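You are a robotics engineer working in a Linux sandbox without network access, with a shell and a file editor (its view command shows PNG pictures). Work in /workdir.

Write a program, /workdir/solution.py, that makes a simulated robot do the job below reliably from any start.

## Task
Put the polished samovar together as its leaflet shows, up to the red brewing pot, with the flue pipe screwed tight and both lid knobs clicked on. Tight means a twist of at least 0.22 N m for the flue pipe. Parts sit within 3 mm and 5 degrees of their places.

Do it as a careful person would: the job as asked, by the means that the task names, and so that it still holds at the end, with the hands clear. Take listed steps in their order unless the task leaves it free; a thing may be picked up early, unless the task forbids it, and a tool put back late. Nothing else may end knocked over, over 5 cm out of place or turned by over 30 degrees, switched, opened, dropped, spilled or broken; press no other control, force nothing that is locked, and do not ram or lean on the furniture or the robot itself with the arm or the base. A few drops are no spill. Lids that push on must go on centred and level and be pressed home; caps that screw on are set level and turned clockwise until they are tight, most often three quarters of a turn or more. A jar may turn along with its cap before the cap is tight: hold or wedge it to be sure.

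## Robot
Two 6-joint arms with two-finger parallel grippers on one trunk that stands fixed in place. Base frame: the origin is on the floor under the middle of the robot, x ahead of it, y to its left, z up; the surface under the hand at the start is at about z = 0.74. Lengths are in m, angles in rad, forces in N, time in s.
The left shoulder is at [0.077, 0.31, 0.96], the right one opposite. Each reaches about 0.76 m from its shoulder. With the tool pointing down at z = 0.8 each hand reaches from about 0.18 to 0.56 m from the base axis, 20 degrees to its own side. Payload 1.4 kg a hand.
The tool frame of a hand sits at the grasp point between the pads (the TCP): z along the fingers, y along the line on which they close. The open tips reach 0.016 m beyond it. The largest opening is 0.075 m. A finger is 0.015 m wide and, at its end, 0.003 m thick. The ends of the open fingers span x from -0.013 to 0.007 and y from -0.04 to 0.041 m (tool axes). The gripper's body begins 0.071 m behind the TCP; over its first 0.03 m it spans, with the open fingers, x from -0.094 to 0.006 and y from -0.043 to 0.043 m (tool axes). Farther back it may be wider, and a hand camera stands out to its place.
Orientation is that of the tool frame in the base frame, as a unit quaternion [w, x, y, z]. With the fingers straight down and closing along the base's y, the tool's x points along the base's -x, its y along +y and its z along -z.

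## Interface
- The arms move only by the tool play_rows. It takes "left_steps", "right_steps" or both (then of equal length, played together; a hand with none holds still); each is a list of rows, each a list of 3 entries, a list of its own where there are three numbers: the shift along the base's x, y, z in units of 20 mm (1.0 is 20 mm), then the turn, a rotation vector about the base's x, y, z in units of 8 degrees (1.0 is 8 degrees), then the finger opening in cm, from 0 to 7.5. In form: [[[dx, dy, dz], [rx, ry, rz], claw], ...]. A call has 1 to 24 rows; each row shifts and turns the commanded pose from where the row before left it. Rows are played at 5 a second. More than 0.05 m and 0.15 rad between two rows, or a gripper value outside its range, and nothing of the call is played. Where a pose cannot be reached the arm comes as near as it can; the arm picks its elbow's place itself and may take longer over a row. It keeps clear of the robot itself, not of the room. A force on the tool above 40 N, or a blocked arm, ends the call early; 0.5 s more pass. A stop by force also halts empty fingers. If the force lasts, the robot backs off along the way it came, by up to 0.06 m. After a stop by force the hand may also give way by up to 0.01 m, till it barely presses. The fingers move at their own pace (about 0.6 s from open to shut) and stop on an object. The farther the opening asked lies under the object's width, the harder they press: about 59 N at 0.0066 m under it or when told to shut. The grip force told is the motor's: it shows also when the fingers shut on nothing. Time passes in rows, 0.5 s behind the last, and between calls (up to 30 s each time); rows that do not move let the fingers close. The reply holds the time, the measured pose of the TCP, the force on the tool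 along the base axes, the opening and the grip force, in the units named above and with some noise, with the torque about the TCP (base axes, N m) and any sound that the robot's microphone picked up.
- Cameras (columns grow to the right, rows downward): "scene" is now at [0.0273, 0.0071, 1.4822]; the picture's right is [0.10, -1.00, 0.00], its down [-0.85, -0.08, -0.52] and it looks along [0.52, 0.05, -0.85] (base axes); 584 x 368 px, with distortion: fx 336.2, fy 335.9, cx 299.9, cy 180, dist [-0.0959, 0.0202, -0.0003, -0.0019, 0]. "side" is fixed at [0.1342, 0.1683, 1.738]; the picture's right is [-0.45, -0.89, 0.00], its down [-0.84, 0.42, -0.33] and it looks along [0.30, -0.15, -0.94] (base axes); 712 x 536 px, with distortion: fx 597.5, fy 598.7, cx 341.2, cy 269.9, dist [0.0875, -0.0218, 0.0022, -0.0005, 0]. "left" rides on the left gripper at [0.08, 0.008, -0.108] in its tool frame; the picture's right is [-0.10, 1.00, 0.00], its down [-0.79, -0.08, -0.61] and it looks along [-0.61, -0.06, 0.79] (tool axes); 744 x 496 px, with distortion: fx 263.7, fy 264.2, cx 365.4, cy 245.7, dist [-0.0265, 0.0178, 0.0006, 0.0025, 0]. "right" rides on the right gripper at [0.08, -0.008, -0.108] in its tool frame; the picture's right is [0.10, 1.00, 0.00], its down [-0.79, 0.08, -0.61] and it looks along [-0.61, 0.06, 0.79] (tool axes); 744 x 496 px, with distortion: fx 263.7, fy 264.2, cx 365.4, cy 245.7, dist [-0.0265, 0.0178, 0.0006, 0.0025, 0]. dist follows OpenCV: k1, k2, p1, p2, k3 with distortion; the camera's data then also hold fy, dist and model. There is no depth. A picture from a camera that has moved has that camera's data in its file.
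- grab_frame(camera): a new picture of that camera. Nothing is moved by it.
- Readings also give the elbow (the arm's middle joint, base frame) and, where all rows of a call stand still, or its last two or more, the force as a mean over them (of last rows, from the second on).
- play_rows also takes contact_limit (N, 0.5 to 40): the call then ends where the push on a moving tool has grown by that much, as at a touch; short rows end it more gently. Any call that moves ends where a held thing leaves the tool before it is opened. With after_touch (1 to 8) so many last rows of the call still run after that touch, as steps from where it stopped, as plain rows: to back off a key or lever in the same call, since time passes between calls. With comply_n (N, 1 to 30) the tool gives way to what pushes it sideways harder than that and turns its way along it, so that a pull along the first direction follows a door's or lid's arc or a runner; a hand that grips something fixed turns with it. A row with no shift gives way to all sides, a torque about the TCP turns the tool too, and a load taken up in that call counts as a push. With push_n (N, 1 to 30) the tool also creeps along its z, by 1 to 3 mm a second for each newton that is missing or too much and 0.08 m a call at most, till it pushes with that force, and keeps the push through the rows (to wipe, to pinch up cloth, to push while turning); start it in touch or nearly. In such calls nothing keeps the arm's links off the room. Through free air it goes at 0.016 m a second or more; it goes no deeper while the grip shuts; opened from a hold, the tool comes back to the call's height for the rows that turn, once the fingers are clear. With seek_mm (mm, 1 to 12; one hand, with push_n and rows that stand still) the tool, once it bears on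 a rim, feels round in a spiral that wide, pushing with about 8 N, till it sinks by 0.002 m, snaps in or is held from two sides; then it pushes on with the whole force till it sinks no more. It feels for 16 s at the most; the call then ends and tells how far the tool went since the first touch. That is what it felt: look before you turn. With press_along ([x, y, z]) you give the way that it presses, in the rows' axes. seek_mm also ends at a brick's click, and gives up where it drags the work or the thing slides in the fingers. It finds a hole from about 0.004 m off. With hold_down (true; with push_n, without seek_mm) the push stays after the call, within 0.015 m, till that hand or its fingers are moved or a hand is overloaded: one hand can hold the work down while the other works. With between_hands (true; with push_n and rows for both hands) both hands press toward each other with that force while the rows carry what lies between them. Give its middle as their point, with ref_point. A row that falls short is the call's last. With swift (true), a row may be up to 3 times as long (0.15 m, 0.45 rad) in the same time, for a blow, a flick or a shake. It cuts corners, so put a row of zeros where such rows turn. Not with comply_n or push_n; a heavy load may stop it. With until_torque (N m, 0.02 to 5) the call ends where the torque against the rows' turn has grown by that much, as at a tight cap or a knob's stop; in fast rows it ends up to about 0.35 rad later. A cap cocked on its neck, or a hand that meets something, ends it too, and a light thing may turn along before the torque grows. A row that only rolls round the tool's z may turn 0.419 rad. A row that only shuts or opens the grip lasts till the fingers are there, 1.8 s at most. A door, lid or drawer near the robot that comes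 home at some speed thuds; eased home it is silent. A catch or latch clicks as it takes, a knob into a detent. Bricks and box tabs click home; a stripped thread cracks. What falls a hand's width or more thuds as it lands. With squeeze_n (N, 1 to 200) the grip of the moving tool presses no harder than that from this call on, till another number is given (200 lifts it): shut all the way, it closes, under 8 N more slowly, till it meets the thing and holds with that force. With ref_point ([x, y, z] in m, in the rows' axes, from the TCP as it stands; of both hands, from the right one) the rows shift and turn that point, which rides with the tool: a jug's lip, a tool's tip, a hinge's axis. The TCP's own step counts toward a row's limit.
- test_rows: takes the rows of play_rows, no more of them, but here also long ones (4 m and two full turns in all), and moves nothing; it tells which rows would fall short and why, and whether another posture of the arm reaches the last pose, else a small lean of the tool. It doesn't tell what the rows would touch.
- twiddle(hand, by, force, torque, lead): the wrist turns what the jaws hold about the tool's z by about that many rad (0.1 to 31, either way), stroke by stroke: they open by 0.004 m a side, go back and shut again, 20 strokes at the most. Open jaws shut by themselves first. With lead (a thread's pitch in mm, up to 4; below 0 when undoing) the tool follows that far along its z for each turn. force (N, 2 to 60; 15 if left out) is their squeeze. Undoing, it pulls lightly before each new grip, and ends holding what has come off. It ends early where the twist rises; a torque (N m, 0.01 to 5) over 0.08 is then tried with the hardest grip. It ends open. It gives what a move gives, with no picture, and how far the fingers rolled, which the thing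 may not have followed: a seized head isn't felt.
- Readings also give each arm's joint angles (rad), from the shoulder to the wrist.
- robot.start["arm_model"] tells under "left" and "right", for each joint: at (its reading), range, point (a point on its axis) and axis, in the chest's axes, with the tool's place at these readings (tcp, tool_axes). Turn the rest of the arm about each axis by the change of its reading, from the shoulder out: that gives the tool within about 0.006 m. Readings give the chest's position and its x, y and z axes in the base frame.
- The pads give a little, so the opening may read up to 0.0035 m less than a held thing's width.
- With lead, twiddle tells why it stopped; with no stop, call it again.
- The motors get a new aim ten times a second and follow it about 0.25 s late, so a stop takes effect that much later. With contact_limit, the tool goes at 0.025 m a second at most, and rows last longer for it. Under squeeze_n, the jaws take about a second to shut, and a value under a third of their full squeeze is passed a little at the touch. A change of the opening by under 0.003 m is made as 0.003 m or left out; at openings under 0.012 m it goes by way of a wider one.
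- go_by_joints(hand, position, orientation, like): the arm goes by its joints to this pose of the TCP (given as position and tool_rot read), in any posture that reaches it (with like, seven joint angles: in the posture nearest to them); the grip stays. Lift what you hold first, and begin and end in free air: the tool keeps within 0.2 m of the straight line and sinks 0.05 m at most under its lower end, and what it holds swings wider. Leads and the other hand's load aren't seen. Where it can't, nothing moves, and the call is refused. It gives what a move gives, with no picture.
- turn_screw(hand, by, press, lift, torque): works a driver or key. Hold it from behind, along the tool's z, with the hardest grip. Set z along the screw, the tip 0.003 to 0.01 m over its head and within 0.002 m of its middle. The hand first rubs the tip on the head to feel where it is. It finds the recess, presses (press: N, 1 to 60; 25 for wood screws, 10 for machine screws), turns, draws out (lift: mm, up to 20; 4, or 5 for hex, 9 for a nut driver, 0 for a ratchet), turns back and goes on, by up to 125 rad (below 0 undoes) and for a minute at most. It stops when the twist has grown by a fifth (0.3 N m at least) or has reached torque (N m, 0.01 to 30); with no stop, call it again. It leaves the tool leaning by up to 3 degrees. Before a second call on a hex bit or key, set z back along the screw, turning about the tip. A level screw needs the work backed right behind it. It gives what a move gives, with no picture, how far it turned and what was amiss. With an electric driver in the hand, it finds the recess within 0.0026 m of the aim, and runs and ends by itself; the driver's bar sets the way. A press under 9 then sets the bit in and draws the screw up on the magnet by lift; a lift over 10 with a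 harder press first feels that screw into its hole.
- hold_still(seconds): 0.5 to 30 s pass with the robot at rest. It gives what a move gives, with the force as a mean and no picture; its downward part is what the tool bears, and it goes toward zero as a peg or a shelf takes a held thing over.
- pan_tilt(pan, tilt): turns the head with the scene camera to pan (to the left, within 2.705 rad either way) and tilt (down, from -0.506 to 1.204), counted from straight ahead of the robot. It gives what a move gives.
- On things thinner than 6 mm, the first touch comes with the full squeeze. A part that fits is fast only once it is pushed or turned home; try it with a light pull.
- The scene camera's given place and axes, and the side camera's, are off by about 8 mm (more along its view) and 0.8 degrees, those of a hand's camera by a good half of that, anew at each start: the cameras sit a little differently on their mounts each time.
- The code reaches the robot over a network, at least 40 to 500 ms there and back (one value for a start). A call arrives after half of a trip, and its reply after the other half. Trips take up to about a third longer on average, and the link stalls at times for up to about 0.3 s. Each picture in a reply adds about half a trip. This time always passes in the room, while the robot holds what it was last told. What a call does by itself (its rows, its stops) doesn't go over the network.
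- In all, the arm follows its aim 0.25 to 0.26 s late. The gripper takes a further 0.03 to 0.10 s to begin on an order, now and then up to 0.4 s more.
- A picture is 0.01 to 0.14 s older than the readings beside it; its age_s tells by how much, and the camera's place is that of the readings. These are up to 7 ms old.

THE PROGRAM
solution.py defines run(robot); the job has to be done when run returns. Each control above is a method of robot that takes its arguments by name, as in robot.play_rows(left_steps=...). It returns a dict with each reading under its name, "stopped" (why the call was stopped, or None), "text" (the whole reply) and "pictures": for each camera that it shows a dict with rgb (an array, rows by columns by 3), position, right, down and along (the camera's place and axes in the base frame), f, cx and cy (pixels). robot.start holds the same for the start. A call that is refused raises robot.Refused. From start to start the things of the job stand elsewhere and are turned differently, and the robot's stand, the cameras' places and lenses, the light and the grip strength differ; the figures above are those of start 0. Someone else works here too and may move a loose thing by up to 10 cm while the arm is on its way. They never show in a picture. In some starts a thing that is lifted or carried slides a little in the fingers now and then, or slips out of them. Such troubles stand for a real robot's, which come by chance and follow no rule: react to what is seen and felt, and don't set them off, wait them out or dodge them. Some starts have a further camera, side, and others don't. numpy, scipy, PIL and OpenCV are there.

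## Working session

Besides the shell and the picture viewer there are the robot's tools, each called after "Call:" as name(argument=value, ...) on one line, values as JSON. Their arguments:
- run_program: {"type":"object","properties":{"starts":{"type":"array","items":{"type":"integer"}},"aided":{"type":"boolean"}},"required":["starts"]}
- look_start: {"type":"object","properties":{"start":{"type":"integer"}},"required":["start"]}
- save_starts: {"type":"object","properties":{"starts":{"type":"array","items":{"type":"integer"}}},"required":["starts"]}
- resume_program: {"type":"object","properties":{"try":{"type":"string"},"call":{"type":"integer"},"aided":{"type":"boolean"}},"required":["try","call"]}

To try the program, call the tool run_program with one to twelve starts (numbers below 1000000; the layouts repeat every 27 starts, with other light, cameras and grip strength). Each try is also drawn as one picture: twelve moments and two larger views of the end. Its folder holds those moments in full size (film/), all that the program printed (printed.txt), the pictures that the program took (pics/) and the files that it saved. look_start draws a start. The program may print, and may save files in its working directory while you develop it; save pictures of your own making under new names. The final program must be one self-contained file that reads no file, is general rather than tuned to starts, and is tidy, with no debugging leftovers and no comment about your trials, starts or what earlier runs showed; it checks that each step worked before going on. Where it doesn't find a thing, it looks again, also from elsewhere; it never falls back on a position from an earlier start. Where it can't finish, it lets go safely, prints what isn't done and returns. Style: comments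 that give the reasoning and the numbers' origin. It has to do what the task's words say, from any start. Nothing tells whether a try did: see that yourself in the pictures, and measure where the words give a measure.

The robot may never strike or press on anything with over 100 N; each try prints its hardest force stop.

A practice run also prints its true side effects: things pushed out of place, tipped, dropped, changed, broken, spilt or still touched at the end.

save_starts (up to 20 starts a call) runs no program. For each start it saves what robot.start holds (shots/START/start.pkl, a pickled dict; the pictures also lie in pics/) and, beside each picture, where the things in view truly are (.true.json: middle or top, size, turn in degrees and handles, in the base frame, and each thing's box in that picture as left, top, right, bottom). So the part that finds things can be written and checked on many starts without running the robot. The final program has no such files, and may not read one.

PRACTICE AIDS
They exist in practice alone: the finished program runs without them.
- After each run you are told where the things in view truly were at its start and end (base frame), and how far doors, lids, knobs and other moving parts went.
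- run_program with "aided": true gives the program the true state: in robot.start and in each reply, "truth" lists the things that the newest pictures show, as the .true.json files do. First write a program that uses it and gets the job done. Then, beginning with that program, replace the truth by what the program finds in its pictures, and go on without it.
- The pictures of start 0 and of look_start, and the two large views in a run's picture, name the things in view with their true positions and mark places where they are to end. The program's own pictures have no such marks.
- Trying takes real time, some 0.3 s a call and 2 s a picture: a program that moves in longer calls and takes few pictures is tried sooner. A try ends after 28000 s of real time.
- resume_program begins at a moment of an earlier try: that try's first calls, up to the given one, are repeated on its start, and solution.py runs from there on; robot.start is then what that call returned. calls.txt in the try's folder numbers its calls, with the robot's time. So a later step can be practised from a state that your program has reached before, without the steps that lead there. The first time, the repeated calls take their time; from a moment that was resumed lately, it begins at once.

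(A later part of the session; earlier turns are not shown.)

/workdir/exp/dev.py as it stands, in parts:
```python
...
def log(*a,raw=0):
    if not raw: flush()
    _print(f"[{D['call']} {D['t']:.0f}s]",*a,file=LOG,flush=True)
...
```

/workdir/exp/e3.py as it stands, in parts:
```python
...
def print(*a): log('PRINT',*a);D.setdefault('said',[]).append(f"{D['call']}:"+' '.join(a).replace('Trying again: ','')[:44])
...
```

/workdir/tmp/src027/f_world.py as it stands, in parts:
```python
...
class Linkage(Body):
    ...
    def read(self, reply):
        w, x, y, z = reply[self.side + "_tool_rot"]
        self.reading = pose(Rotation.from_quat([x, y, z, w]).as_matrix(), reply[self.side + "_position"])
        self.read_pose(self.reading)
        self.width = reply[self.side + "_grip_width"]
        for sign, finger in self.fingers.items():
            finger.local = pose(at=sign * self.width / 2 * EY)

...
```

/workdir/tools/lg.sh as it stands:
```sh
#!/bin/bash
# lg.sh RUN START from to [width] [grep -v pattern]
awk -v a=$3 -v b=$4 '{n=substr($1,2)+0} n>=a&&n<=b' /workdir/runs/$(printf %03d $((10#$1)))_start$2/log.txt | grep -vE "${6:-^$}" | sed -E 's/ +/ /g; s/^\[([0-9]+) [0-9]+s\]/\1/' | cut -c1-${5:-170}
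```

Call:
run_program(starts=[41,44,45,50,51,52,53,54,55,56,57,58], aided=true)

```text
start 41: the program ran to its end; ended at 1322 s after 806 calls; force stops 0; side effects: none; picture: runs/028_start41/film.png
truly, at the start (base frame, m): samovar foot middle [0.457, 0.195, 0.776], turned -90.0 degrees; vent ring middle [0.281, 0.394, 0.752], turned 146.0 degrees; samovar urn middle [0.448, 0.4, 0.796], turned 91.0 degrees; tap key middle [0.656, -0.064, 0.767], turned -167.0 degrees; samovar handle middle [0.555, -0.069, 0.757], turned -90.0 degrees; samovar handle middle [0.555, -0.129, 0.757], turned -90.0 degrees; samovar lid middle [0.44, -0.015, 0.753], turned -90.0 degrees; samovar crown middle [0.302, -0.021, 0.754], turned 162.0 degrees; red brewing pot middle [0.282, -0.16, 0.769], turned -43.0 degrees; brewing pot lid middle [0.413, -0.145, 0.754], turned 32.0 degrees; flue pipe middle [0.589, 0.239, 0.757], turned 76.0 degrees; lid knob middle [0.434, 0.099, 0.749], turned -177.0 degrees; lid knob middle [0.324, 0.084, 0.749], turned 172.0 degrees; polishing holder middle [0.555, -0.068, 0.753], turned -90.0 degrees; samovar leaflet middle [0.751, 0.219, 0.873], turned -91.0 degrees
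truly, at the end (base frame, m): samovar foot middle [0.325, 0.084, 0.776], turned -104.0 degrees; vent ring middle [0.324, 0.084, 0.782], turned -34.0 degrees; samovar urn middle [0.304, 0.063, 0.843], turned -44.0 degrees; tap key middle [0.265, 0.022, 0.841], turned -44.0 degrees; samovar handle middle [0.383, 0.028, 0.877], turned -44.0 degrees; samovar handle middle [0.267, 0.141, 0.877], turned -44.0 degrees; samovar lid middle [0.324, 0.084, 0.906], turned -43.0 degrees; samovar crown middle [0.324, 0.084, 0.933], turned -152.0 degrees; red brewing pot middle [0.324, 0.085, 0.97], turned -45.0 degrees; brewing pot lid middle [0.324, 0.084, 1.006], turned 69.0 degrees; flue pipe middle [0.325, 0.084, 0.866], turned 165.0 degrees; lid knob middle [0.292, 0.114, 0.916], turned -117.0 degrees; lid knob middle [0.356, 0.054, 0.916], turned 174.0 degrees; large gear middle [0.315, 0.755, 0.764], turned -90.0 degrees; gear cover middle [0.425, 0.72, 0.754], turned -90.0 degrees
OK 1.5 cpu 89 ['759:the brewing pot lid has been moved']

start 44: the program ran to its end; ended at 1361 s after 765 calls; force stops 0; side effects: none; picture: runs/028_start44/film.png
truly, at the start (base frame, m): samovar foot middle [0.481, 0.158, 0.776], turned -76.0 degrees; vent ring middle [0.238, 0.313, 0.752], turned 18.0 degrees; samovar urn middle [0.45, 0.482, 0.796], turned 75.0 degrees; tap key middle [0.61, 0.187, 0.767], turned 94.0 degrees; samovar handle middle [0.555, -0.036, 0.757], turned -104.0 degrees; samovar handle middle [0.541, -0.095, 0.757], turned -104.0 degrees; samovar lid middle [0.412, -0.005, 0.753], turned -90.0 degrees; samovar crown middle [0.266, -0.012, 0.754], turned 108.0 degrees; red brewing pot middle [0.335, -0.183, 0.769], turned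 -134.0 degrees; brewing pot lid middle [0.628, -0.19, 0.754], turned -79.0 degrees; flue pipe middle [0.337, 0.161, 0.757], turned -53.0 degrees; lid knob middle [0.383, 0.319, 0.749], turned -115.0 degrees; lid knob middle [0.583, 0.232, 0.749], turned 2.0 degrees; polishing holder middle [0.556, -0.036, 0.753], turned -104.0 degrees
truly, at the end (base frame, m): samovar foot middle [0.335, 0.027, 0.776], turned -107.0 degrees; vent ring middle [0.335, 0.028, 0.782], turned 17.0 degrees; samovar urn middle [0.314, 0.009, 0.843], turned -47.0 degrees; tap key middle [0.272, -0.03, 0.841], turned 134.0 degrees; samovar handle middle [0.28, 0.088, 0.877], turned -46.0 degrees; samovar handle middle [0.39, -0.03, 0.877], turned -47.0 degrees; samovar lid middle [0.335, 0.028, 0.906], turned -47.0 degrees; samovar crown middle [0.335, 0.028, 0.933], turned 118.0 degrees; red brewing pot middle [0.335, 0.027, 0.97], turned -47.0 degrees; brewing pot lid middle [0.335, 0.027, 1.006], turned -50.0 degrees; lid knob middle [0.305, 0.06, 0.916], turned -159.0 degrees; lid knob middle [0.365, -0.005, 0.916], turned -44.0 degrees; large gear middle [0.315, 0.755, 0.764], turned -90.0 degrees; gear cover middle [0.425, 0.72, 0.754], turned -90.0 degrees
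OK 2.3 cpu 76 []

start 45: the program ran to its end; ended at 1028 s after 639 calls; force stops 0; side effects: none; picture: runs/028_start45/film.png
truly, at the start (base frame, m): samovar foot middle [0.271, 0.283, 0.776], turned -27.0 degrees; vent ring middle [0.519, 0.233, 0.752], turned -58.0 degrees; samovar urn middle [0.471, 0.428, 0.796], turned 178.0 degrees; tap key middle [0.514, 0.001, 0.767], turned -58.0 degrees; samovar handle middle [0.53, -0.097, 0.757], turned -91.0 degrees; samovar handle middle [0.529, -0.157, 0.757], turned -91.0 degrees; samovar lid middle [0.406, -0.041, 0.753], turned -87.0 degrees; samovar crown middle [0.253, -0.004, 0.754], turned -129.0 degrees; red brewing pot middle [0.251, -0.162, 0.769], turned 160.0 degrees; brewing pot lid middle [0.422, -0.194, 0.754], turned -153.0 degrees; flue pipe middle [0.361, 0.081, 0.757], turned 0.0 degrees; lid knob middle [0.182, -0.006, 0.749], turned -118.0 degrees; lid knob middle [0.435, 0.127, 0.749], turned 23.0 degrees; polishing holder middle [0.53, -0.096, 0.753], turned -91.0 degrees
truly, at the end (base frame, m): samovar foot middle [0.353, 0.033, 0.776], turned 19.0 degrees; vent ring middle [0.353, 0.033, 0.782], turned -85.0 degrees; samovar urn middle [0.334, 0.01, 0.843], turned -41.0 degrees; tap key middle [0.297, -0.032, 0.841], turned -41.0 degrees; samovar handle middle [0.414, -0.021, 0.877], turned -41.0 degrees; samovar handle middle [0.292, 0.086, 0.877], turned -41.0 degrees; samovar lid middle [0.353, 0.032, 0.906], turned -41.0 degrees; samovar crown middle [0.305, 0.326, 0.754], turned -40.0 degrees; red brewing pot middle [0.251, -0.162, 0.769], turned 160.0 degrees; brewing pot lid middle [0.422, -0.194, 0.754], turned -153.0 degrees; flue pipe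 middle [0.353, 0.033, 0.866], turned 51.0 degrees; lid knob middle [0.182, -0.006, 0.749], turned -118.0 degrees; lid knob middle [0.319, 0.061, 0.916], turned -3.0 degrees; large gear middle [0.265, 0.755, 0.764], turned -90.0 degrees; gear cover middle [0.375, 0.72, 0.754], turned -90.0 degrees; paddle beater middle [0.505, 0.65, 0.809], turned -90.0 degrees
CHECK knob:88.0mm,0d,t0 crown:346.7mm,0d,t0 pot:298.0mm,-159d,t0 cap:346.1mm,0d,t0 cpu 77 ['600:the left hand falls short', '605:the left hand falls short', '610:the left hand falls short', '615:the left hand falls short', '620:the left hand falls short', '625:the left hand falls short']

start 50: the program ran to its end; ended at 1245 s after 753 calls; force stops 0; side effects: none; picture: runs/028_start50/film.png
truly, at the start (base frame, m): samovar foot middle [0.47, 0.116, 0.776], turned -78.0 degrees; vent ring middle [0.552, 0.384, 0.752], turned -116.0 degrees; samovar urn middle [0.352, 0.34, 0.796], turned -155.0 degrees; tap key middle [0.601, -0.253, 0.767], turned -152.0 degrees; samovar handle middle [0.555, -0.119, 0.757], turned -90.0 degrees; samovar handle middle [0.555, -0.179, 0.757], turned -90.0 degrees; samovar lid middle [0.438, -0.036, 0.753], turned -93.0 degrees; samovar crown middle [0.313, 0.107, 0.754], turned 179.0 degrees; red brewing pot middle [0.312, -0.216, 0.769], turned -12.0 degrees; brewing pot lid middle [0.723, -0.139, 0.754], turned -179.0 degrees; flue pipe middle [0.605, 0.172, 0.757], turned -81.0 degrees; lid knob middle [0.555, 0.28, 0.749], turned -35.0 degrees; lid knob middle [0.297, 0.18, 0.749], turned 43.0 degrees; large gear middle [0.315, 0.705, 0.764], turned -90.0 degrees; gear cover middle [0.425, 0.67, 0.754], turned -90.0 degrees; polishing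 holder middle [0.555, -0.118, 0.753], turned -90.0 degrees
truly, at the end (base frame, m): samovar foot middle [0.313, 0.028, 0.776], turned -98.0 degrees; vent ring middle [0.314, 0.028, 0.782], turned -155.0 degrees; samovar urn middle [0.295, 0.006, 0.843], turned -40.0 degrees; tap key middle [0.259, -0.038, 0.841], turned -42.0 degrees; samovar handle middle [0.375, -0.023, 0.877], turned -40.0 degrees; samovar handle middle [0.25, 0.08, 0.877], turned -40.0 degrees; samovar lid middle [0.313, 0.029, 0.906], turned -39.0 degrees; samovar crown middle [0.313, 0.028, 0.933], turned 139.0 degrees; red brewing pot middle [0.313, 0.029, 0.97], turned -40.0 degrees; brewing pot lid middle [0.313, 0.029, 1.006], turned -143.0 degrees; flue pipe middle [0.313, 0.028, 0.866], turned 141.0 degrees; lid knob middle [0.347, 0.001, 0.916], turned -75.0 degrees; lid knob middle [0.279, 0.057, 0.916], turned 18.0 degrees; large gear middle [0.315, 0.705, 0.764], turned -90.0 degrees; gear cover middle [0.425, 0.67, 0.754], turned -90.0 degrees
OK 1.3 cpu 76 []

start 51: the program ran to its end; ended at 1449 s after 777 calls; force stops 0; side effects: none; picture: runs/028_start51/film.png
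truly, at the start (base frame, m): samovar foot middle [0.476, 0.137, 0.776], turned 166.0 degrees; vent ring middle [0.225, 0.222, 0.752], turned 150.0 degrees; samovar urn middle [0.456, 0.342, 0.796], turned -97.0 degrees; tap key middle [0.442, -0.271, 0.767], turned -178.0 degrees; samovar handle middle [0.511, -0.165, 0.757], turned -93.0 degrees; samovar handle middle [0.509, -0.225, 0.757], turned -93.0 degrees; samovar lid middle [0.393, -0.067, 0.753], turned -87.0 degrees; samovar crown middle [0.24, 0.074, 0.754], turned -60.0 degrees; red brewing pot middle [0.25, -0.17, 0.769], turned 100.0 degrees; brewing pot lid middle [0.386, -0.234, 0.754], turned -174.0 degrees; flue pipe middle [0.308, 0.373, 0.757], turned -94.0 degrees; lid knob middle [0.34, -0.159, 0.749], turned -80.0 degrees; lid knob middle [0.369, 0.152, 0.749], turned -93.0 degrees; polishing holder middle [0.511, -0.164, 0.753], turned -93.0 degrees; samovar leaflet middle [0.675, 0.131, 0.873], turned -92.0 degrees
truly, at the end (base frame, m): samovar foot middle [0.359, 0.054, 0.776], turned 139.0 degrees; vent ring middle [0.359, 0.054, 0.782], turned -132.0 degrees; samovar urn middle [0.339, 0.032, 0.843], turned -42.0 degrees; tap key middle [0.3, -0.01, 0.841], turned 139.0 degrees; samovar handle middle [0.418, -0.001, 0.877], turned -42.0 degrees; samovar handle middle [0.299, 0.107, 0.877], turned -42.0 degrees; samovar lid middle [0.359, 0.054, 0.906], turned -42.0 degrees; samovar crown middle [0.36, 0.054, 0.933], turned 16.0 degrees; red brewing pot middle [0.361, 0.054, 0.97], turned -42.0 degrees; brewing pot lid middle [0.36, 0.054, 1.006], turned 174.0 degrees; flue pipe middle [0.359, 0.054, 0.866], turned 151.0 degrees; lid knob middle [0.392, 0.025, 0.916], turned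 -77.0 degrees; lid knob middle [0.326, 0.083, 0.916], turned -107.0 degrees; large gear middle [0.265, 0.705, 0.764], turned -90.0 degrees; gear cover middle [0.375, 0.67, 0.754], turned -90.0 degrees; paddle beater middle [0.505, 0.6, 0.809], turned -90.0 degrees
OK 2.0 cpu 86 ['99:the crown has been moved', '513:the tap key does not sit right']

start 52: the program ran to its end; ended at 1167 s after 776 calls; force stops 0; side effects: none; picture: runs/028_start52/film.png
truly, at the start (base frame, m): samovar foot middle [0.492, 0.136, 0.776], turned -89.0 degrees; vent ring middle [0.337, 0.347, 0.752], turned 113.0 degrees; samovar urn middle [0.509, 0.339, 0.796], turned 12.0 degrees; tap key middle [0.658, 0.281, 0.767], turned 127.0 degrees; samovar handle middle [0.619, -0.08, 0.757], turned -101.0 degrees; samovar handle middle [0.607, -0.139, 0.757], turned -101.0 degrees; samovar lid middle [0.454, -0.003, 0.753], turned -91.0 degrees; samovar crown middle [0.337, 0.053, 0.754], turned -76.0 degrees; red brewing pot middle [0.394, -0.16, 0.769], turned -107.0 degrees; brewing pot lid middle [0.638, 0.169, 0.754], turned 134.0 degrees; flue pipe middle [0.297, 0.252, 0.757], turned -11.0 degrees; lid knob middle [0.388, 0.189, 0.749], turned 63.0 degrees; lid knob middle [0.316, 0.165, 0.749], turned 98.0 degrees; polishing holder middle [0.619, -0.08, 0.753], turned -101.0 degrees
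truly, at the end (base frame, m): samovar foot middle [0.342, 0.016, 0.776], turned -110.0 degrees; vent ring middle [0.341, 0.016, 0.782], turned 123.0 degrees; samovar urn middle [0.318, -0.002, 0.843], turned -51.0 degrees; tap key middle [0.275, -0.038, 0.841], turned -50.0 degrees; samovar handle middle [0.392, -0.045, 0.877], turned -51.0 degrees; samovar handle middle [0.289, 0.078, 0.877], turned -50.0 degrees; samovar lid middle [0.341, 0.016, 0.906], turned -50.0 degrees; samovar crown middle [0.341, 0.016, 0.933], turned -82.0 degrees; red brewing pot middle [0.341, 0.016, 0.97], turned -50.0 degrees; brewing pot lid middle [0.342, 0.015, 1.006], turned 99.0 degrees; flue pipe middle [0.342, 0.016, 0.866], turned -46.0 degrees; lid knob middle [0.369, -0.018, 0.916], turned 26.0 degrees; lid knob middle [0.313, 0.05, 0.916], turned 62.0 degrees; large gear middle [0.365, 0.755, 0.764], turned -90.0 degrees
OK 2.2 cpu 77 []

start 53: the program ran to its end; ended at 1145 s after 786 calls; force stops 0; side effects: none; picture: runs/028_start53/film.png
truly, at the start (base frame, m): samovar foot middle [0.452, -0.064, 0.776], turned 95.0 degrees; vent ring middle [0.307, 0.092, 0.752], turned -17.0 degrees; samovar urn middle [0.519, 0.235, 0.796], turned 164.0 degrees; tap key middle [0.626, 0.088, 0.767], turned -87.0 degrees; samovar handle middle [0.574, -0.3, 0.757], turned -79.0 degrees; samovar handle middle [0.586, -0.359, 0.757], turned -79.0 degrees; samovar lid middle [0.442, -0.226, 0.753], turned -87.0 degrees; samovar crown middle [0.408, 0.066, 0.754], turned -149.0 degrees; red brewing pot middle [0.3, -0.227, 0.769], turned 175.0 degrees; brewing pot lid middle [0.31, 0.019, 0.754], turned 2.0 degrees; flue pipe middle [0.575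, 0.006, 0.757], turned 99.0 degrees; lid knob middle [0.606, -0.117, 0.749], turned 148.0 degrees; lid knob middle [0.261, 0.154, 0.749], turned -114.0 degrees; large gear middle [0.315, 0.555, 0.764], turned -90.0 degrees; gear cover middle [0.425, 0.52, 0.754], turned -90.0 degrees; paddle beater middle [0.555, 0.45, 0.809], turned -90.0 degrees
truly, at the end (base frame, m): samovar foot middle [0.322, 0.007, 0.776], turned 139.0 degrees; vent ring middle [0.322, 0.007, 0.782], turned -13.0 degrees; samovar urn middle [0.303, -0.016, 0.843], turned -41.0 degrees; tap key middle [0.265, -0.059, 0.841], turned 139.0 degrees; samovar handle middle [0.383, -0.047, 0.877], turned -42.0 degrees; samovar handle middle [0.261, 0.06, 0.877], turned -41.0 degrees; samovar lid middle [0.322, 0.006, 0.906], turned -41.0 degrees; samovar crown middle [0.322, 0.006, 0.933], turned -174.0 degrees; red brewing pot middle [0.322, 0.006, 0.97], turned -41.0 degrees; brewing pot lid middle [0.322, 0.006, 1.006], turned -25.0 degrees; flue pipe middle [0.322, 0.007, 0.866], turned 127.0 degrees; lid knob middle [0.355, -0.023, 0.916], turned -117.0 degrees; lid knob middle [0.289, 0.035, 0.916], turned -65.0 degrees; large gear middle [0.315, 0.555, 0.764], turned -90.0 degrees; gear cover middle [0.425, 0.52, 0.754], turned -90.0 degrees
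OK 1.4 cpu 81 ['12:the brewing pot is not where it was seen']

start 54: the program ran to its end; ended at 1007 s after 720 calls; force stops 0; side effects: none; picture: runs/028_start54/film.png
truly, at the start (base frame, m): samovar foot middle [0.468, 0.079, 0.776], turned -87.0 degrees; vent ring middle [0.314, 0.321, 0.752], turned -174.0 degrees; samovar urn middle [0.468, 0.327, 0.796], turned 89.0 degrees; tap key middle [0.534, -0.236, 0.767], turned -174.0 degrees; samovar handle middle [0.614, -0.128, 0.757], turned -82.0 degrees; samovar handle middle [0.622, -0.187, 0.757], turned -82.0 degrees; samovar lid middle [0.477, -0.068, 0.753], turned -88.0 degrees; samovar crown middle [0.341, 0.108, 0.754], turned 119.0 degrees; red brewing pot middle [0.349, -0.198, 0.769], turned -78.0 degrees; brewing pot lid middle [0.443, -0.225, 0.754], turned -106.0 degrees; flue pipe middle [0.618, 0.058, 0.757], turned -62.0 degrees; lid knob middle [0.603, 0.169, 0.749], turned 15.0 degrees; lid knob middle [0.476, 0.206, 0.749], turned -122.0 degrees; large gear middle [0.365, 0.705, 0.764], turned -90.0 degrees; gear cover middle [0.475, 0.67, 0.754], turned -90.0 degrees; polishing holder middle [0.614, -0.127, 0.753], turned -82.0 degrees
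truly, at the end (base frame, m): samovar foot middle [0.347, 0.025, 0.776], turned -102.0 degrees; vent ring middle [0.347, 0.024, 0.782], turned -156.0 degrees; samovar urn middle [0.326, 0.004, 0.843], turned -48.0 degrees; tap key middle [0.283, -0.034, 0.841], turned 133.0 degrees; samovar handle middle [0.401, -0.038, 0.877], turned -48.0 degrees; samovar handle middle [0.294, 0.084, 0.877], turned -48.0 degrees; samovar lid middle [0.347, 0.024, 0.906], turned -48.0 degrees; samovar crown middle [0.347, 0.025, 0.933], turned 86.0 degrees; red brewing pot middle [0.346, 0.025, 0.97], turned -48.0 degrees; brewing pot lid middle [0.347, 0.026, 1.006], turned -49.0 degrees; flue pipe middle [0.347, 0.025, 0.866], turned -93.0 degrees; lid knob middle [0.376, -0.009, 0.916], turned -18.0 degrees; lid knob middle [0.318, 0.057, 0.916], turned -155.0 degrees; large gear middle [0.365, 0.705, 0.764], turned -90.0 degrees; gear cover middle [0.475, 0.67, 0.754], turned -90.0 degrees
CHECK handle:2.8mm,0d,t45 foot:0.0mm,6d,t0 cpu 78 ['19:the flue pipe is not where it was seen', '96:the vent ring has been moved']

start 55: the program ran to its end; ended at 1023 s after 678 calls; force stops 0; side effects: none; picture: runs/028_start55/film.png
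truly, at the start (base frame, m): samovar foot middle [0.461, 0.005, 0.776], turned -21.0 degrees; vent ring middle [0.341, 0.15, 0.752], turned 63.0 degrees; samovar urn middle [0.334, 0.301, 0.796], turned -93.0 degrees; tap key middle [0.357, -0.394, 0.767], turned 20.0 degrees; samovar handle middle [0.533, -0.199, 0.757], turned -92.0 degrees; samovar handle middle [0.531, -0.259, 0.757], turned -92.0 degrees; samovar lid middle [0.365, -0.159, 0.753], turned -92.0 degrees; samovar crown middle [0.231, -0.134, 0.754], turned -60.0 degrees; red brewing pot middle [0.285, -0.331, 0.769], turned -87.0 degrees; brewing pot lid middle [0.446, -0.343, 0.754], turned 114.0 degrees; flue pipe middle [0.283, 0.024, 0.757], turned -166.0 degrees; lid knob middle [0.464, 0.161, 0.749], turned 129.0 degrees; lid knob middle [0.444, -0.285, 0.749], turned -92.0 degrees; gear cover middle [0.375, 0.57, 0.754], turned -90.0 degrees; beater holder middle [0.505, 0.54, 0.792], turned -90.0 degrees; large gear middle [0.265, 0.605, 0.764], turned -90.0 degrees
truly, at the end (base frame, m): samovar foot middle [0.337, 0.027, 0.776], turned -41.0 degrees; vent ring middle [0.337, 0.027, 0.782], turned 82.0 degrees; samovar urn middle [0.318, 0.005, 0.843], turned -41.0 degrees; tap key middle [0.281, -0.037, 0.841], turned 140.0 degrees; samovar handle middle [0.398, -0.026, 0.877], turned -41.0 degrees; samovar handle middle [0.276, 0.081, 0.877], turned -40.0 degrees; samovar lid middle [0.337, 0.028, 0.906], turned -41.0 degrees; samovar crown middle [0.337, 0.027, 0.933], turned 49.0 degrees; red brewing pot middle [0.338, 0.027, 0.97], turned -41.0 degrees; brewing pot lid middle [0.338, 0.028, 1.006], turned 178.0 degrees; flue pipe middle [0.337, 0.027, 0.866], turned 156.0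 degrees; lid knob middle [0.304, 0.057, 0.916], turned 104.0 degrees; lid knob middle [0.37, -0.001, 0.916], turned -103.0 degrees; large gear middle [0.265, 0.605, 0.764], turned -90.0 degrees; gear cover middle [0.375, 0.57, 0.754], turned -90.0 degrees; paddle beater middle [0.505, 0.58, 0.809], turned -90.0 degrees
OK 1.4 cpu 71 []

start 56: the program ran to its end; ended at 1169 s after 757 calls; force stops 0; side effects: sv pot broken; picture: runs/028_start56/film.png
truly, at the start (base frame, m): samovar foot middle [0.458, 0.075, 0.776], turned -159.0 degrees; vent ring middle [0.616, 0.136, 0.752], turned 127.0 degrees; samovar urn middle [0.415, 0.338, 0.796], turned -75.0 degrees; tap key middle [0.666, 0.05, 0.767], turned 163.0 degrees; samovar handle middle [0.628, -0.144, 0.757], turned -97.0 degrees; samovar handle middle [0.62, -0.203, 0.757], turned -97.0 degrees; samovar lid middle [0.494, -0.148, 0.753], turned -92.0 degrees; samovar crown middle [0.311, -0.011, 0.754], turned -118.0 degrees; red brewing pot middle [0.344, -0.146, 0.769], turned -59.0 degrees; brewing pot lid middle [0.41, -0.255, 0.754], turned 90.0 degrees; flue pipe middle [0.626, 0.308, 0.757], turned -10.0 degrees; lid knob middle [0.606, 0.035, 0.749], turned -149.0 degrees; lid knob middle [0.336, 0.179, 0.749], turned -113.0 degrees; polishing holder middle [0.628, -0.143, 0.753], turned -97.0 degrees
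truly, at the end (base frame, m): samovar foot middle [0.348, 0.032, 0.776], turned -162.0 degrees; vent ring middle [0.348, 0.032, 0.782], turned 101.0 degrees; samovar urn middle [0.329, 0.01, 0.843], turned -42.0 degrees; tap key middle [0.29, -0.033, 0.841], turned 138.0 degrees; samovar handle middle [0.408, -0.022, 0.877], turned -42.0 degrees; samovar handle middle [0.288, 0.086, 0.877], turned -42.0 degrees; samovar lid middle [0.348, 0.032, 0.906], turned -41.0 degrees; samovar crown middle [0.347, 0.031, 0.933], turned -29.0 degrees; red brewing pot middle [-0.813, 9.805, -59.974], turned 36.0 degrees; brewing pot lid middle [0.41, -0.255, 0.754], turned 90.0 degrees; flue pipe middle [0.348, 0.032, 0.866], turned -114.0 degrees; lid knob middle [0.381, 0.003, 0.916], turned -161.0 degrees; lid knob middle [0.315, 0.061, 0.916], turned -140.0 degrees; large gear middle [0.365, 0.705, 0.764], turned -90.0 degrees
CHECK pot:61733.5mm,78d,t27 cap:386.9mm,0d,t0 cpu 85 ['694:stopped in row 14 (left hand): the held thin', '720:the brewing pot is not where it was seen', '753:Giving up: the brewing pot cannot be found. ']

start 57: the program ran to its end; ended at 1504 s after 855 calls; force stops 0; side effects: none; picture: runs/028_start57/film.png
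truly, at the start (base frame, m): samovar foot middle [0.481, 0.178, 0.776], turned 138.0 degrees; vent ring middle [0.337, 0.138, 0.752], turned 67.0 degrees; samovar urn middle [0.371, 0.367, 0.796], turned -13.0 degrees; tap key middle [0.385, 0.067, 0.767], turned -4.0 degrees; samovar handle middle [0.684, 0.186, 0.757], turned -40.0 degrees; samovar handle middle [0.729, 0.147, 0.757], turned -40.0 degrees; samovar lid middle [0.599, 0.081, 0.753], turned -50.0 degrees; samovar crown middle [0.447, 0.023, 0.754], turned -45.0 degrees; red brewing pot middle [0.566, -0.116, 0.769], turned -24.0 degrees; brewing pot lid middle [0.685, 0.007, 0.754], turned 112.0 degrees; flue pipe middle [0.221, 0.24, 0.757], turned -71.0 degrees; lid knob middle [0.542, 0.321, 0.749], turned -94.0 degrees; lid knob middle [0.527, 0.429, 0.749], turned 122.0 degrees
truly, at the end (base frame, m): samovar foot middle [0.382, 0.102, 0.776], turned 113.0 degrees; vent ring middle [0.381, 0.102, 0.782], turned 60.0 degrees; samovar urn middle [0.359, 0.119, 0.843], turned -127.0 degrees; tap key middle [0.314, 0.154, 0.841], turned 53.0 degrees; samovar handle middle [0.335, 0.037, 0.877], turned -127.0 degrees; samovar handle middle [0.431, 0.167, 0.877], turned -127.0 degrees; samovar lid middle [0.381, 0.101, 0.906], turned -126.0 degrees; samovar crown middle [0.381, 0.102, 0.933], turned -18.0 degrees; red brewing pot middle [0.382, 0.102, 0.97], turned -126.0 degrees; brewing pot lid middle [0.382, 0.102, 1.006], turned 135.0 degrees; flue pipe middle [0.382, 0.102, 0.866], turned 66.0 degrees; lid knob middle [0.407, 0.137, 0.916], turned -56.0 degrees; lid knob middle [0.355, 0.066, 0.916], turned 9.0 degrees; paddle beater middle [0.216, 0.64, 0.809], turned -45.0 degrees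; paddle beater middle [0.159, 0.697, 0.809], turned -45.0 degrees; beater holder middle [0.188, 0.668, 0.792], turned -45.0 degrees
OK 1.8 cpu 89 ['233:the right hand falls short', '275:the flue pipe is not where it should be', '594:the lid has been moved']

start 58: the program ran to its end; ended at 1012 s after 712 calls; force stops 0; side effects: none; picture: runs/028_start58/film.png
truly, at the start (base frame, m): samovar foot middle [0.453, -0.009, 0.776], turned -92.0 degrees; vent ring middle [0.312, -0.005, 0.752], turned 21.0 degrees; samovar urn middle [0.45, 0.284, 0.796], turned -156.0 degrees; tap key middle [0.555, 0.013, 0.767], turned -128.0 degrees; samovar handle middle [0.565, -0.223, 0.757], turned -93.0 degrees; samovar handle middle [0.562, -0.283, 0.757], turned -93.0 degrees; samovar lid middle [0.427, -0.156, 0.753], turned -80.0 degrees; samovar crown middle [0.295, -0.094, 0.754], turned 77.0 degrees; red brewing pot middle [0.268, -0.258, 0.769], turned 138.0 degrees; brewing pot lid middle [0.477, -0.323, 0.754], turned -145.0 degrees; flue pipe middle [0.442, 0.105, 0.757], turned 3.0 degrees; lid knob middle [0.281, 0.181, 0.749], turned -43.0 degrees; lid knob middle [0.606, -0.053, 0.749], turned -31.0 degrees; polishing holder middle [0.565, -0.222, 0.753], turned -93.0 degrees
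truly, at the end (base frame, m): samovar foot middle [0.337, 0.022, 0.776], turned -100.0 degrees; vent ring middle [0.337, 0.021, 0.782], turned 22.0 degrees; samovar urn middle [0.319, -0.001, 0.843], turned -40.0 degrees; tap key middle [0.283, -0.045, 0.841], turned -42.0 degrees; samovar handle middle [0.4, -0.031, 0.877], turned -40.0 degrees; samovar handle middle [0.275, 0.073, 0.877], turned -40.0 degrees; samovar lid middle [0.338, 0.022, 0.906], turned -40.0 degrees; samovar crown middle [0.336, 0.021, 0.933], turned 96.0 degrees; red brewing pot middle [0.337, 0.022, 0.97], turned -40.0 degrees; brewing pot lid middle [0.336, 0.021, 1.006], turned -95.0 degrees; flue pipe middle [0.337, 0.022, 0.866], turned -85.0 degrees; lid knob middle [0.304, 0.05, 0.916], turned 7.0 degrees; lid knob middle [0.371, -0.007, 0.916], turned 49.0 degrees; large gear middle [0.315, 0.605, 0.764], turned -90.0 degrees; gear cover middle [0.425, 0.57, 0.754], turned -90.0 degrees
OK 1.7 cpu 71 []
```

```bash
cd /workdir; bash tools/lg.sh 28 56 672 735 260 "opening" ; bash tools/lg.sh 28 45 585 612 330 "opening"
```

```text
672 glide l err [-0.4 -0.2 0.1] z 931.9 [3.0, -2.3, 1.0] 
673 glide l err [-1. 1.1 -4.9] z 920.0 [2.9, -2.2, -0.1] 
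674 bear 3 z 918.8 [-1.0, 0.8, 2.5]
678 glide l err [ 0.3 -0.6 0.3] z 989.6 [-2.9, 2.5, -2.8] 
680 look lr urn66 lid76 urn68 lid72 | pipe q72 d0.0,0.0 [349.6 26.3 798.3] t0.2 true [348. 32.] [798. 934.] t0 y-114.0 | crown q71 d0.9,0.2 [348.8 27.3 919.4] t0.1 true [347. 32.] [919. 948.] t0 y-47.0
680 SITS crown [ 0.3 1.1 0.1 0.1 0. -0.2]
680 SITS crown [ 0.3 1.1 0.1 0.1 0. -0.2]
680 === STATE 11pot cpu 68
681 look s urn68 lid81 foot83 hold74 pot74 key70 crow76 hand70 hand80 cap82 knob82
681 MOVE pot left cost 0.5 tilt 24 w 72 from [ 345.5 -151.2] to [349.4 26.8 941.3]
681 way r 1 [-1.3 -0.1 1.8 1.2 -0. -0. ]
682 way l 2 [-1. 0.9 1.1 0.7 -0.1 -0.2]
684 look l pot60 cap71
685 glide l err [-0.1 -0.7 2.6] z 823.6 [-4.0, 3.8, -0.2] L
686 look l hold77 cap72 | pot q60 d0.1,0.0 [ 345.6 -151. 740.3] t0.1 true [ 344. -146.] [740. 798.] t0 y-59.0
687 glide l err [-2.4 4.3 -4. ] z 771.0 [-1.2, 1.1, 0.7] L
688 glide l err [-0.3 0.8 -1.3] z 773.7 [-1.0, 0.7, 0.1] L
691 glide l err [ 0.5 -1.8 -0.8] z 779.5 [0.6, 1.0, -2.7] 
692 look l hold77 | pot q13 d0.0,0.0 [ 346.1 -152.7 778.8] t0.5 true [ 348. -149.] [740. 799.] t1 y-71.0
692 way l 3 [-0.7 0.3 1.5 1.1 -0.1 -0.3]
693 STOPPED stopped in row 14 (left hand): the held thing left the tool; the commanded pose is now the measured one
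693 TEXT heard: thud
693 TEXT stopped in row 14 (left hand): the held thing left the tool; the commanded pose is now the measured one
694 TEXT heard: crash
694 PRINT Trying again: stopped in row 14 (left hand): the held thing left the tool; the commanded pose is now the measured one
703 look s urn68 pipe61 lid82 foot83 hold74 key68 crow76 hand74 hand80 cap82 knob82 knob65
703 way l 1 [ 1.3 -0.1 1.8 1.2 0. 0. ]
705 look s urn66 pipe55 lid83 foot83 hold76 key68 crow76 hand74 hand79 cap82 knob82 knob66 | FIND pot NO
705 VIEW pot left d 0.22 el 50 apart [] cpu 0.0
705 way l 1 [-0.8 0.2 1. 1.4 -0.1 0.3]
707 look l urn73 lid83 pipe76 crow74 key71 hold74 hand72 knob65 cap72 | FIND pot NO | TURN pot lead 0.0 yaw -42
707 VIEW pot right d 0.33 el 36 apart [65] cpu 0.8
707 way l 1 [ 1.3 -0.1 1.8 1.2 0. 0. ]
708 way r 1 [ 0.8 -0.3 2.6 -0.1 0.3 -0.6]
711 look r urn66 lid27 key66 foot75 hold76 crow74 hand61 ring56 hand75 knob68 | FIND pot NO | TURN pot lead 0.0 yaw -42
711 VIEW pot right d 0.22 el 50 apart [75, 66] cpu 0.1
711 way r 1 [ 0.9 0. 1.5 0.6 0.3 -1.1]
713 look r urn71 lid83 pipe70 crow72 hand78 hand76 knob80 knob72 | FIND pot NO | TURN pot lead 0.0 yaw -42
713 VIEW pot left d 0.40 el 36 apart [101, 71] cpu 0.5
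713 way r 1 [-1.3 -0.1 1.8 1.2 -0. -0. ]
715 way l 1 [-0.2 -0.2 2.3 0.5 -0.2 0.6]
717 look l urn64 lid62 foot73 hand77 crow68 key63 hold69 ring53 knob65 | FIND pot NO | TURN pot lead 1.0 yaw 138
717 TRUNK [-3. -3.8 -1. 0. 0. -0.2]
717 VIEW pot left d 0.22 el 50 apart [] cpu 0.0
717 way l 2 [-1.1 0.2 1.3 1.4 -0. 0.6]
719 look l urn74 lid78 | TURN pot lead 0.0 yaw 138 | pot q17 d0.0,0.0 [350.6 26.6 942.2] t4.5 true [-813. 9805.] [-60030. -59919.] t27 y36.0
720 look l urn74 lid79 pipe82 crow68 foot83 hand76 key69 hold73 hand70 knob79 cap68 pot16 | FIND pot NO
720 PRINT Trying again: the brewing pot is not where it was seen
722 look s urn68 lid82 hand73 cap82 knob83
722 way l 1 [ 1.3 -0.1 1.8 1.2 0. 0. ]
725 look s urn67 pipe51 lid83 foot83 hold76 key69 crow76 hand71 hand80 cap82 knob82 knob65 pot35 | FIND pot NO
725 VIEW pot left d 0.22 el 50 apart [] cpu 0.0
725 way l 1 [-1.1 0.2 1.3 1.4 -0. 0.6]
728 look l urn73 lid79 pipe83 crow68 foot83 hand75 key69 hold73 hand67 knob78 cap68 pot17 | FIND pot NO | TURN pot lead 0.0 yaw -42
728 VIEW pot right d 0.33 el 50 apart [57] cpu 0.8
728 way l 1 [ 1.3 -0.1 1.8 1.2 0. 0. ]
730 way r 1 [ 0.6 0.7 1.1 1.2 -0. -0.7]
733 look r urn64 lid61 hold74 foot78 hand76 crow67 key75 knob83 | FIND pot NO | TURN pot lead 0.0 yaw -42
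733 VIEW pot right d 0.22 el 36 apart [52, 70] cpu 0.1
733 way r 2 [ 1.1 0.4 1.3 1.3 -0. -0.3]
735 look r urn71 lid70 pipe69 crow70 key60 foot75 hand80 hold75 hand80 knob68 knob69 pot10 | FIND pot NO | TURN pot lead 0.0 yaw -42
735 VIEW pot left d 0.33 el 50 apart [80, 60] cpu 0.4
735 way r 1 [-1.3 -0.1 1.8 1.2 -0. -0. ]
585 glide l err [-0.6 -0.2 0.6] z 912.3 [-1.0, -0.2, 1.8] 
586 glide l err [0.2 0.2 0.7] z 906.9 [0.1, -0.8, 5.7] 
587 bear 3 z 907.0 [1.7, -2.1, 4.4]
588 bear 8 z 906.7 [-1.6, 1.6, 6.9]
589 TEXT heard: snap
589 bear 12 z 905.5 [1.5, 0.0, 10.6]
590 bear 2 z 906.1 [-0.2, -0.7, 1.3]
593 glide l err [ 0. -0.1 -0.3] z 966.2 [0.2, 0.3, -1.5] 
595 look lr urn71 pipe64 urn65 pipe59 | lid q69 d0.0,0.0 [361.5 40.3 893.4] t0.3 true [353. 32.] [893. 919.] t0 y-41.0 | knob q75 d0.4,0.5 [328.3 69.5 906.1] t0.7 true [319. 61.] [906. 925.] t0 y-3.0
595 SITS knob [-0.2 0. -0.1 0.3 0.7 0.1]
595 === STATE 9knob cpu 68
596 look s urn73 pipe66 lid76 hold76 key74 hand74 hand69 crow75 cap84 knob82
596 MOVE knob left cost 8.6 tilt 30 w 18 from [174.2 400.6] to [380. 220. 740.]
596 way r 2 [-1.3 -0.1 1.8 1.2 -0. -0. ]
598 way l 2 [ 0.5 0.5 2.2 1. -0. 0.6]
599 TEXT left hand out of reach, approached as far as the arm can: row 15 (row 15: the arm would meet the robot's body; short by 0.009 m and 0.017 rad)
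600 PRINT Trying again: the left hand falls short
602 glide l err [1.8 0.8 0. ] z 859.9 [0.5, -0.3, -2.3] 
603 look s urn73 pipe72 lid79 hold77 foot83 pot75 key72 hand75 hand65 crow76 cap84 knob83
603 MOVE knob left cost 9.2 tilt 35 w 18 from [174.2 400.6] to [330. 490. 740.]
603 way l 1 [ 0.6 0.6 2.1 1.1 -0.1 -0.3]
604 TEXT left hand out of reach, approached as far as the arm can: row 4 (row 4: the arm would meet the robot's body; short by 0.008 m and 0.105 rad)
605 PRINT Trying again: the left hand falls short
607 glide l err [0.9 0.7 0.3] z 910.6 [0.8, -0.8, -1.7] 
608 look s urn73 pipe72 lid79 hold77 foot83 pot75 key72 hand75 hand65 crow75 cap84 knob83
608 MOVE knob left cost 9.2 tilt 35 w 18 from [174.2 400.6] to [330. 490. 740.]
608 way l 1 [ 0.6 0.6 2.1 1.1 -0.1 -0.3]
609 TEXT left hand out of reach, approached as far as the arm can: row 4 (row 4: the arm would meet the robot's body; short by 0.016 m and 0.105 rad)
610 PRINT Trying again: the left hand falls short
612 glide l err [0.8 0.3 0.1] z 923.3 [0.7, 1.0, -0.8] 
```

```bash
cd /workdir && export OMP_NUM_THREADS=1; grep -E "FIND knob" runs/028_start45/log.txt | sed -E 's/ +/ /g' | cut -c1-600; grep -oE "knob[0-9]+ " runs/028_start45/log.txt | sort | uniq -c | tr '\n' ' ' | sed -E 's/ +/ /g'; echo; bash tools/lg.sh 28 57 226 296 200 "opening|glide|way"; python - <<'E'
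import re,glob,collections,numpy as np
D=collections.defaultdict(list)
for f in sorted(glob.glob('runs/02[15678]_*/log.txt')):
    L=open(f).read().split('\n')
    for i,l in enumerate(L):
        if i>2 and 'look' in l and 'glide' in L[i-1] and 'opening' in L[i-2] and float(L[i-2].split()[-1])>15:
            m=re.findall(r'\| (\w+) q(\d+) d([\d.]+),([\d.]+)',l)
            if m: m=m[-1];D[m[0]].append((int(m[1]),f[5:16].replace('_start','.').strip('/')+':'+l[1:].split()[0],m[2],m[3]))
for k,v in D.items(): v.sort();print(k,len(v),'med',v[len(v)//2][0],v[:4])
E
```

```text
[11 39s] look r pot69 hold83 cap68 crow72 urn70 foot72 | FIND knob NO
[15 53s] look l hold76 hand64 cap69 | FIND knob NO
[17 56s] look l lid59 hold77 crow76 key73 ring75 knob82 hand67 hand60 cap72 | FIND knob NO
[19 60s] look l ring74 lid77 pot71 knob78 crow73 | FIND knob NO
[22 68s] look l urn61 foot73 | FIND knob [173.5 399.7 749.5]
 1 knob78 1 knob79 1 knob82 
228 look lr lid72 pot70 pot40 hold74 lid64 | foot q70 d0.1,0.1 [379.9 104.7 740.1] t0.1 true [381. 103.] [740. 812.] t0 y119.0 | urn q70 d3.1,0.5 [380.2 104.8 787.1] t0.1 true [357. 118.] [787. 899.] 
228 SITS urn [-0.2 0.2 0. -0.1 -0.1 0.1]
228 SITS urn [-0.2 0.2 0. -0.1 -0.1 0.1]
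228 === STATE 3pipe cpu 32
229 look s urn73 pipe76 foot82 pot64 lid75 key72 cap78
229 MOVE pipe right cost 8.9 tilt 43 w 34 from [219.9 242.2] to [438.9 329. 757. ]
232 TEXT right hand out of reach, approached as far as the arm can: row 20 (row 20: the arm would meet the robot's body; short by 0.004 m and 0.0 rad)
233 PRINT Trying again: the right hand falls short
236 look s urn72 pipe77 foot81 hold76 pot69 lid71 crow75 hand66 hand68 cap78 knob82
236 MOVE pipe right cost 8.9 tilt 43 w 34 from [219.9 242.2] to [438.9 329. 757. ]
238 look r urn40 pipe71 key64
240 look r urn35 key64 crow56 | pipe q71 d0.1,0.0 [197.8 305.9 757.2] t90.1 true [221. 240.] [740. 774.] t90 y-71.0
246 look r urn20 key60 crow43 | crown q43 d0.0,0.0 [365.4 546.2 740. ] t0.1 true [367. 544.] [740. 769.] t0 y18.0 | pipe q74 d0.9,0.5 [204.1 305.5 787.7] t89.4 true [227. 240.] [769. 806.] t89 y118.0
248 VIEW pipe left d 0.27 el 66 apart [100] cpu 0.1
251 look rl key62 hold74 urn65 hold76 | pipe q40 d0.0,0.0 [436.1 328. 773.1] t89.4 true [378. 291.] [749. 794.] t86 y39.0
254 look rl key58 hold74 urn67 hold75 | pipe q58 d3.3,1.2 [436.7 329.5 765.9] t89.9 true [380. 292.] [740. 783.] t86 y39.0
256 bear 3 z 763.2 [-2.7, -5.9, 3.1]
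258 look rl key54 hold72 urn66 hold76 | pipe q63 d4.5,2.0 [436.8 335.7 766.9] t91.5 true [382. 296.] [740. 781.] t87 y22.0
266 look rl key56 hold75 urn66 hold76 | pipe q66 d2.6,1.1 [438.8 331.7 764.8] t89.7 true [381. 295.] [740. 783.] t86 y26.0
268 bear 3 z 763.1 [0.1, -0.1, 3.9]
270 look rl key56 hold75 urn68 hold76 | pipe q64 d2.4,1.0 [438.4 335.5 764.5] t91.4 true [383. 296.] [740. 778.] t88 y27.0
275 look rl key62 urn39 foot67 urn66 hold74 | pipe q24 d0.0,0.0 [438.5 335.5 757.1] t90.0 true [389. 284.] [732. 780.] t90 y-61.0
275 PRINT Trying again: the flue pipe is not where it should be
279 look s urn74 foot82 hold77 pot70 lid74 crow75 hand66 hand66 cap78
282 look s urn72 foot76 hold77 pot70 lid74 key69 crow75 hand64 hand65 cap78 knob82 knob82 | FIND pipe [386.8 285.2 757. ]
282 TRUNK [-5.8 0.9 -0.8 0. 0. -0. ]
282 VIEW pipe left d 0.22 el 50 apart [] cpu 0.1
284 look l urn60 key73 | TURN pipe lead 25.8 yaw -151 | pipe q79 d0.0,0.0 [447.9 318.5 756.2] t90.7 true [389. 284.] [732. 780.] t90 y-61.0
284 VIEW pipe left d 0.27 el 50 apart [78] cpu 0.0
286 look l urn58 hold77 | pipe q67 d1.2,0.2 [447. 318.7 757. ] t90.5 true [389. 284.] [732. 780.] t90 y-61.0
286 MOVE pipe left cost 1.8 tilt 62 w 34 from [387.5 285.7] to [360. 435. 740.]
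288 look l urn55 key66 pipe80 foot71 knob79
290 look l urn64 key61 | pipe q81 d0.2,0.0 [446.9 318.6 756.6] t90.0 true [389. 284.] [732. 780.] t90 y-61.0
crown 84 med 72 [(59, '025.24:673', '0.3', '0.9'), (64, '026.10:695', '0.8', '0.3'), (64, '026.9:706', '0.8', '0.3'), (65, '021.12:693', '0.5', '0.2')]
foot 56 med 75 [(70, '025.15:73', '0.4', '0.2'), (71, '021.14:71', '1.4', '0.6'), (71, '025.24:67', '0.6', '0.2'), (72, '025.23:76', '1.1', '0.4')]
ring 74 med 77 [(59, '021.11:124', '1.0', '1.5'), (70, '021.7:150', '0.9', '0.1'), (70, '027.40:139', '2.5', '4.4'), (72, '025.15:175', '0.7', '0.2')]
urn 63 med 67 [(51, '021.6:185', '4.5', '6.9'), (52, '021.10:241', '7.1', '10.7'), (57, '027.47:144', '0.8', '1.3'), (59, '025.15:208', '1.6', '2.1')]
pipe 138 med 74 [(35, '027.44:283', '0.0', '0.0'), (54, '027.40:211', '1.0', '0.2'), (59, '026.13:173', '1.2', '0.4'), (60, '027.47:183', '2.3', '1.3')]
handle 105 med 71 [(61, '027.47:492', '1.0', '1.5'), (62, '026.10:500', '0.3', '0.6'), (63, '025.15:466', '0.4', '0.5'), (63, '026.0:388', '0.9', '0.7')]
key 76 med 66 [(49, '027.48:510', '1.3', '1.7'), (50, '026.9:526', '1.9', '1.9'), (53, '027.47:618', '1.0', '1.1'), (55, '028.53:524', '0.4', '1.4')]
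lid 73 med 75 [(69, '026.9:591', '0.5', '0.3'), (69, '027.47:759', '0.4', '0.3'), (70, '025.16:155', '0.9', '0.4'), (70, '026.23:42', '1.0', '0.7')]
knob 139 med 80 [(30, '027.42:1025', '0.0', '0.0'), (39, '027.42:1077', '0.0', '0.0'), (40, '027.42:615', '0.0', '0.0'), (49, '027.35:625', '6.8', '6.5')]
cap 50 med 72 [(56, '025.3:820', '9.0', '1.0'), (57, '028.50:731', '1.0', '2.0'), (58, '028.57:826', '0.8', '0.9'), (60, '027.23:824', '1.7', '1.2')]
pot 47 med 60 [(13, '028.56:692', '0.0', '0.0'), (54, '026.1:645', '0.6', '1.0'), (55, '021.4:711', '0.1', '0.7'), (55, '026.9:736', '1.5', '0.5')]
```

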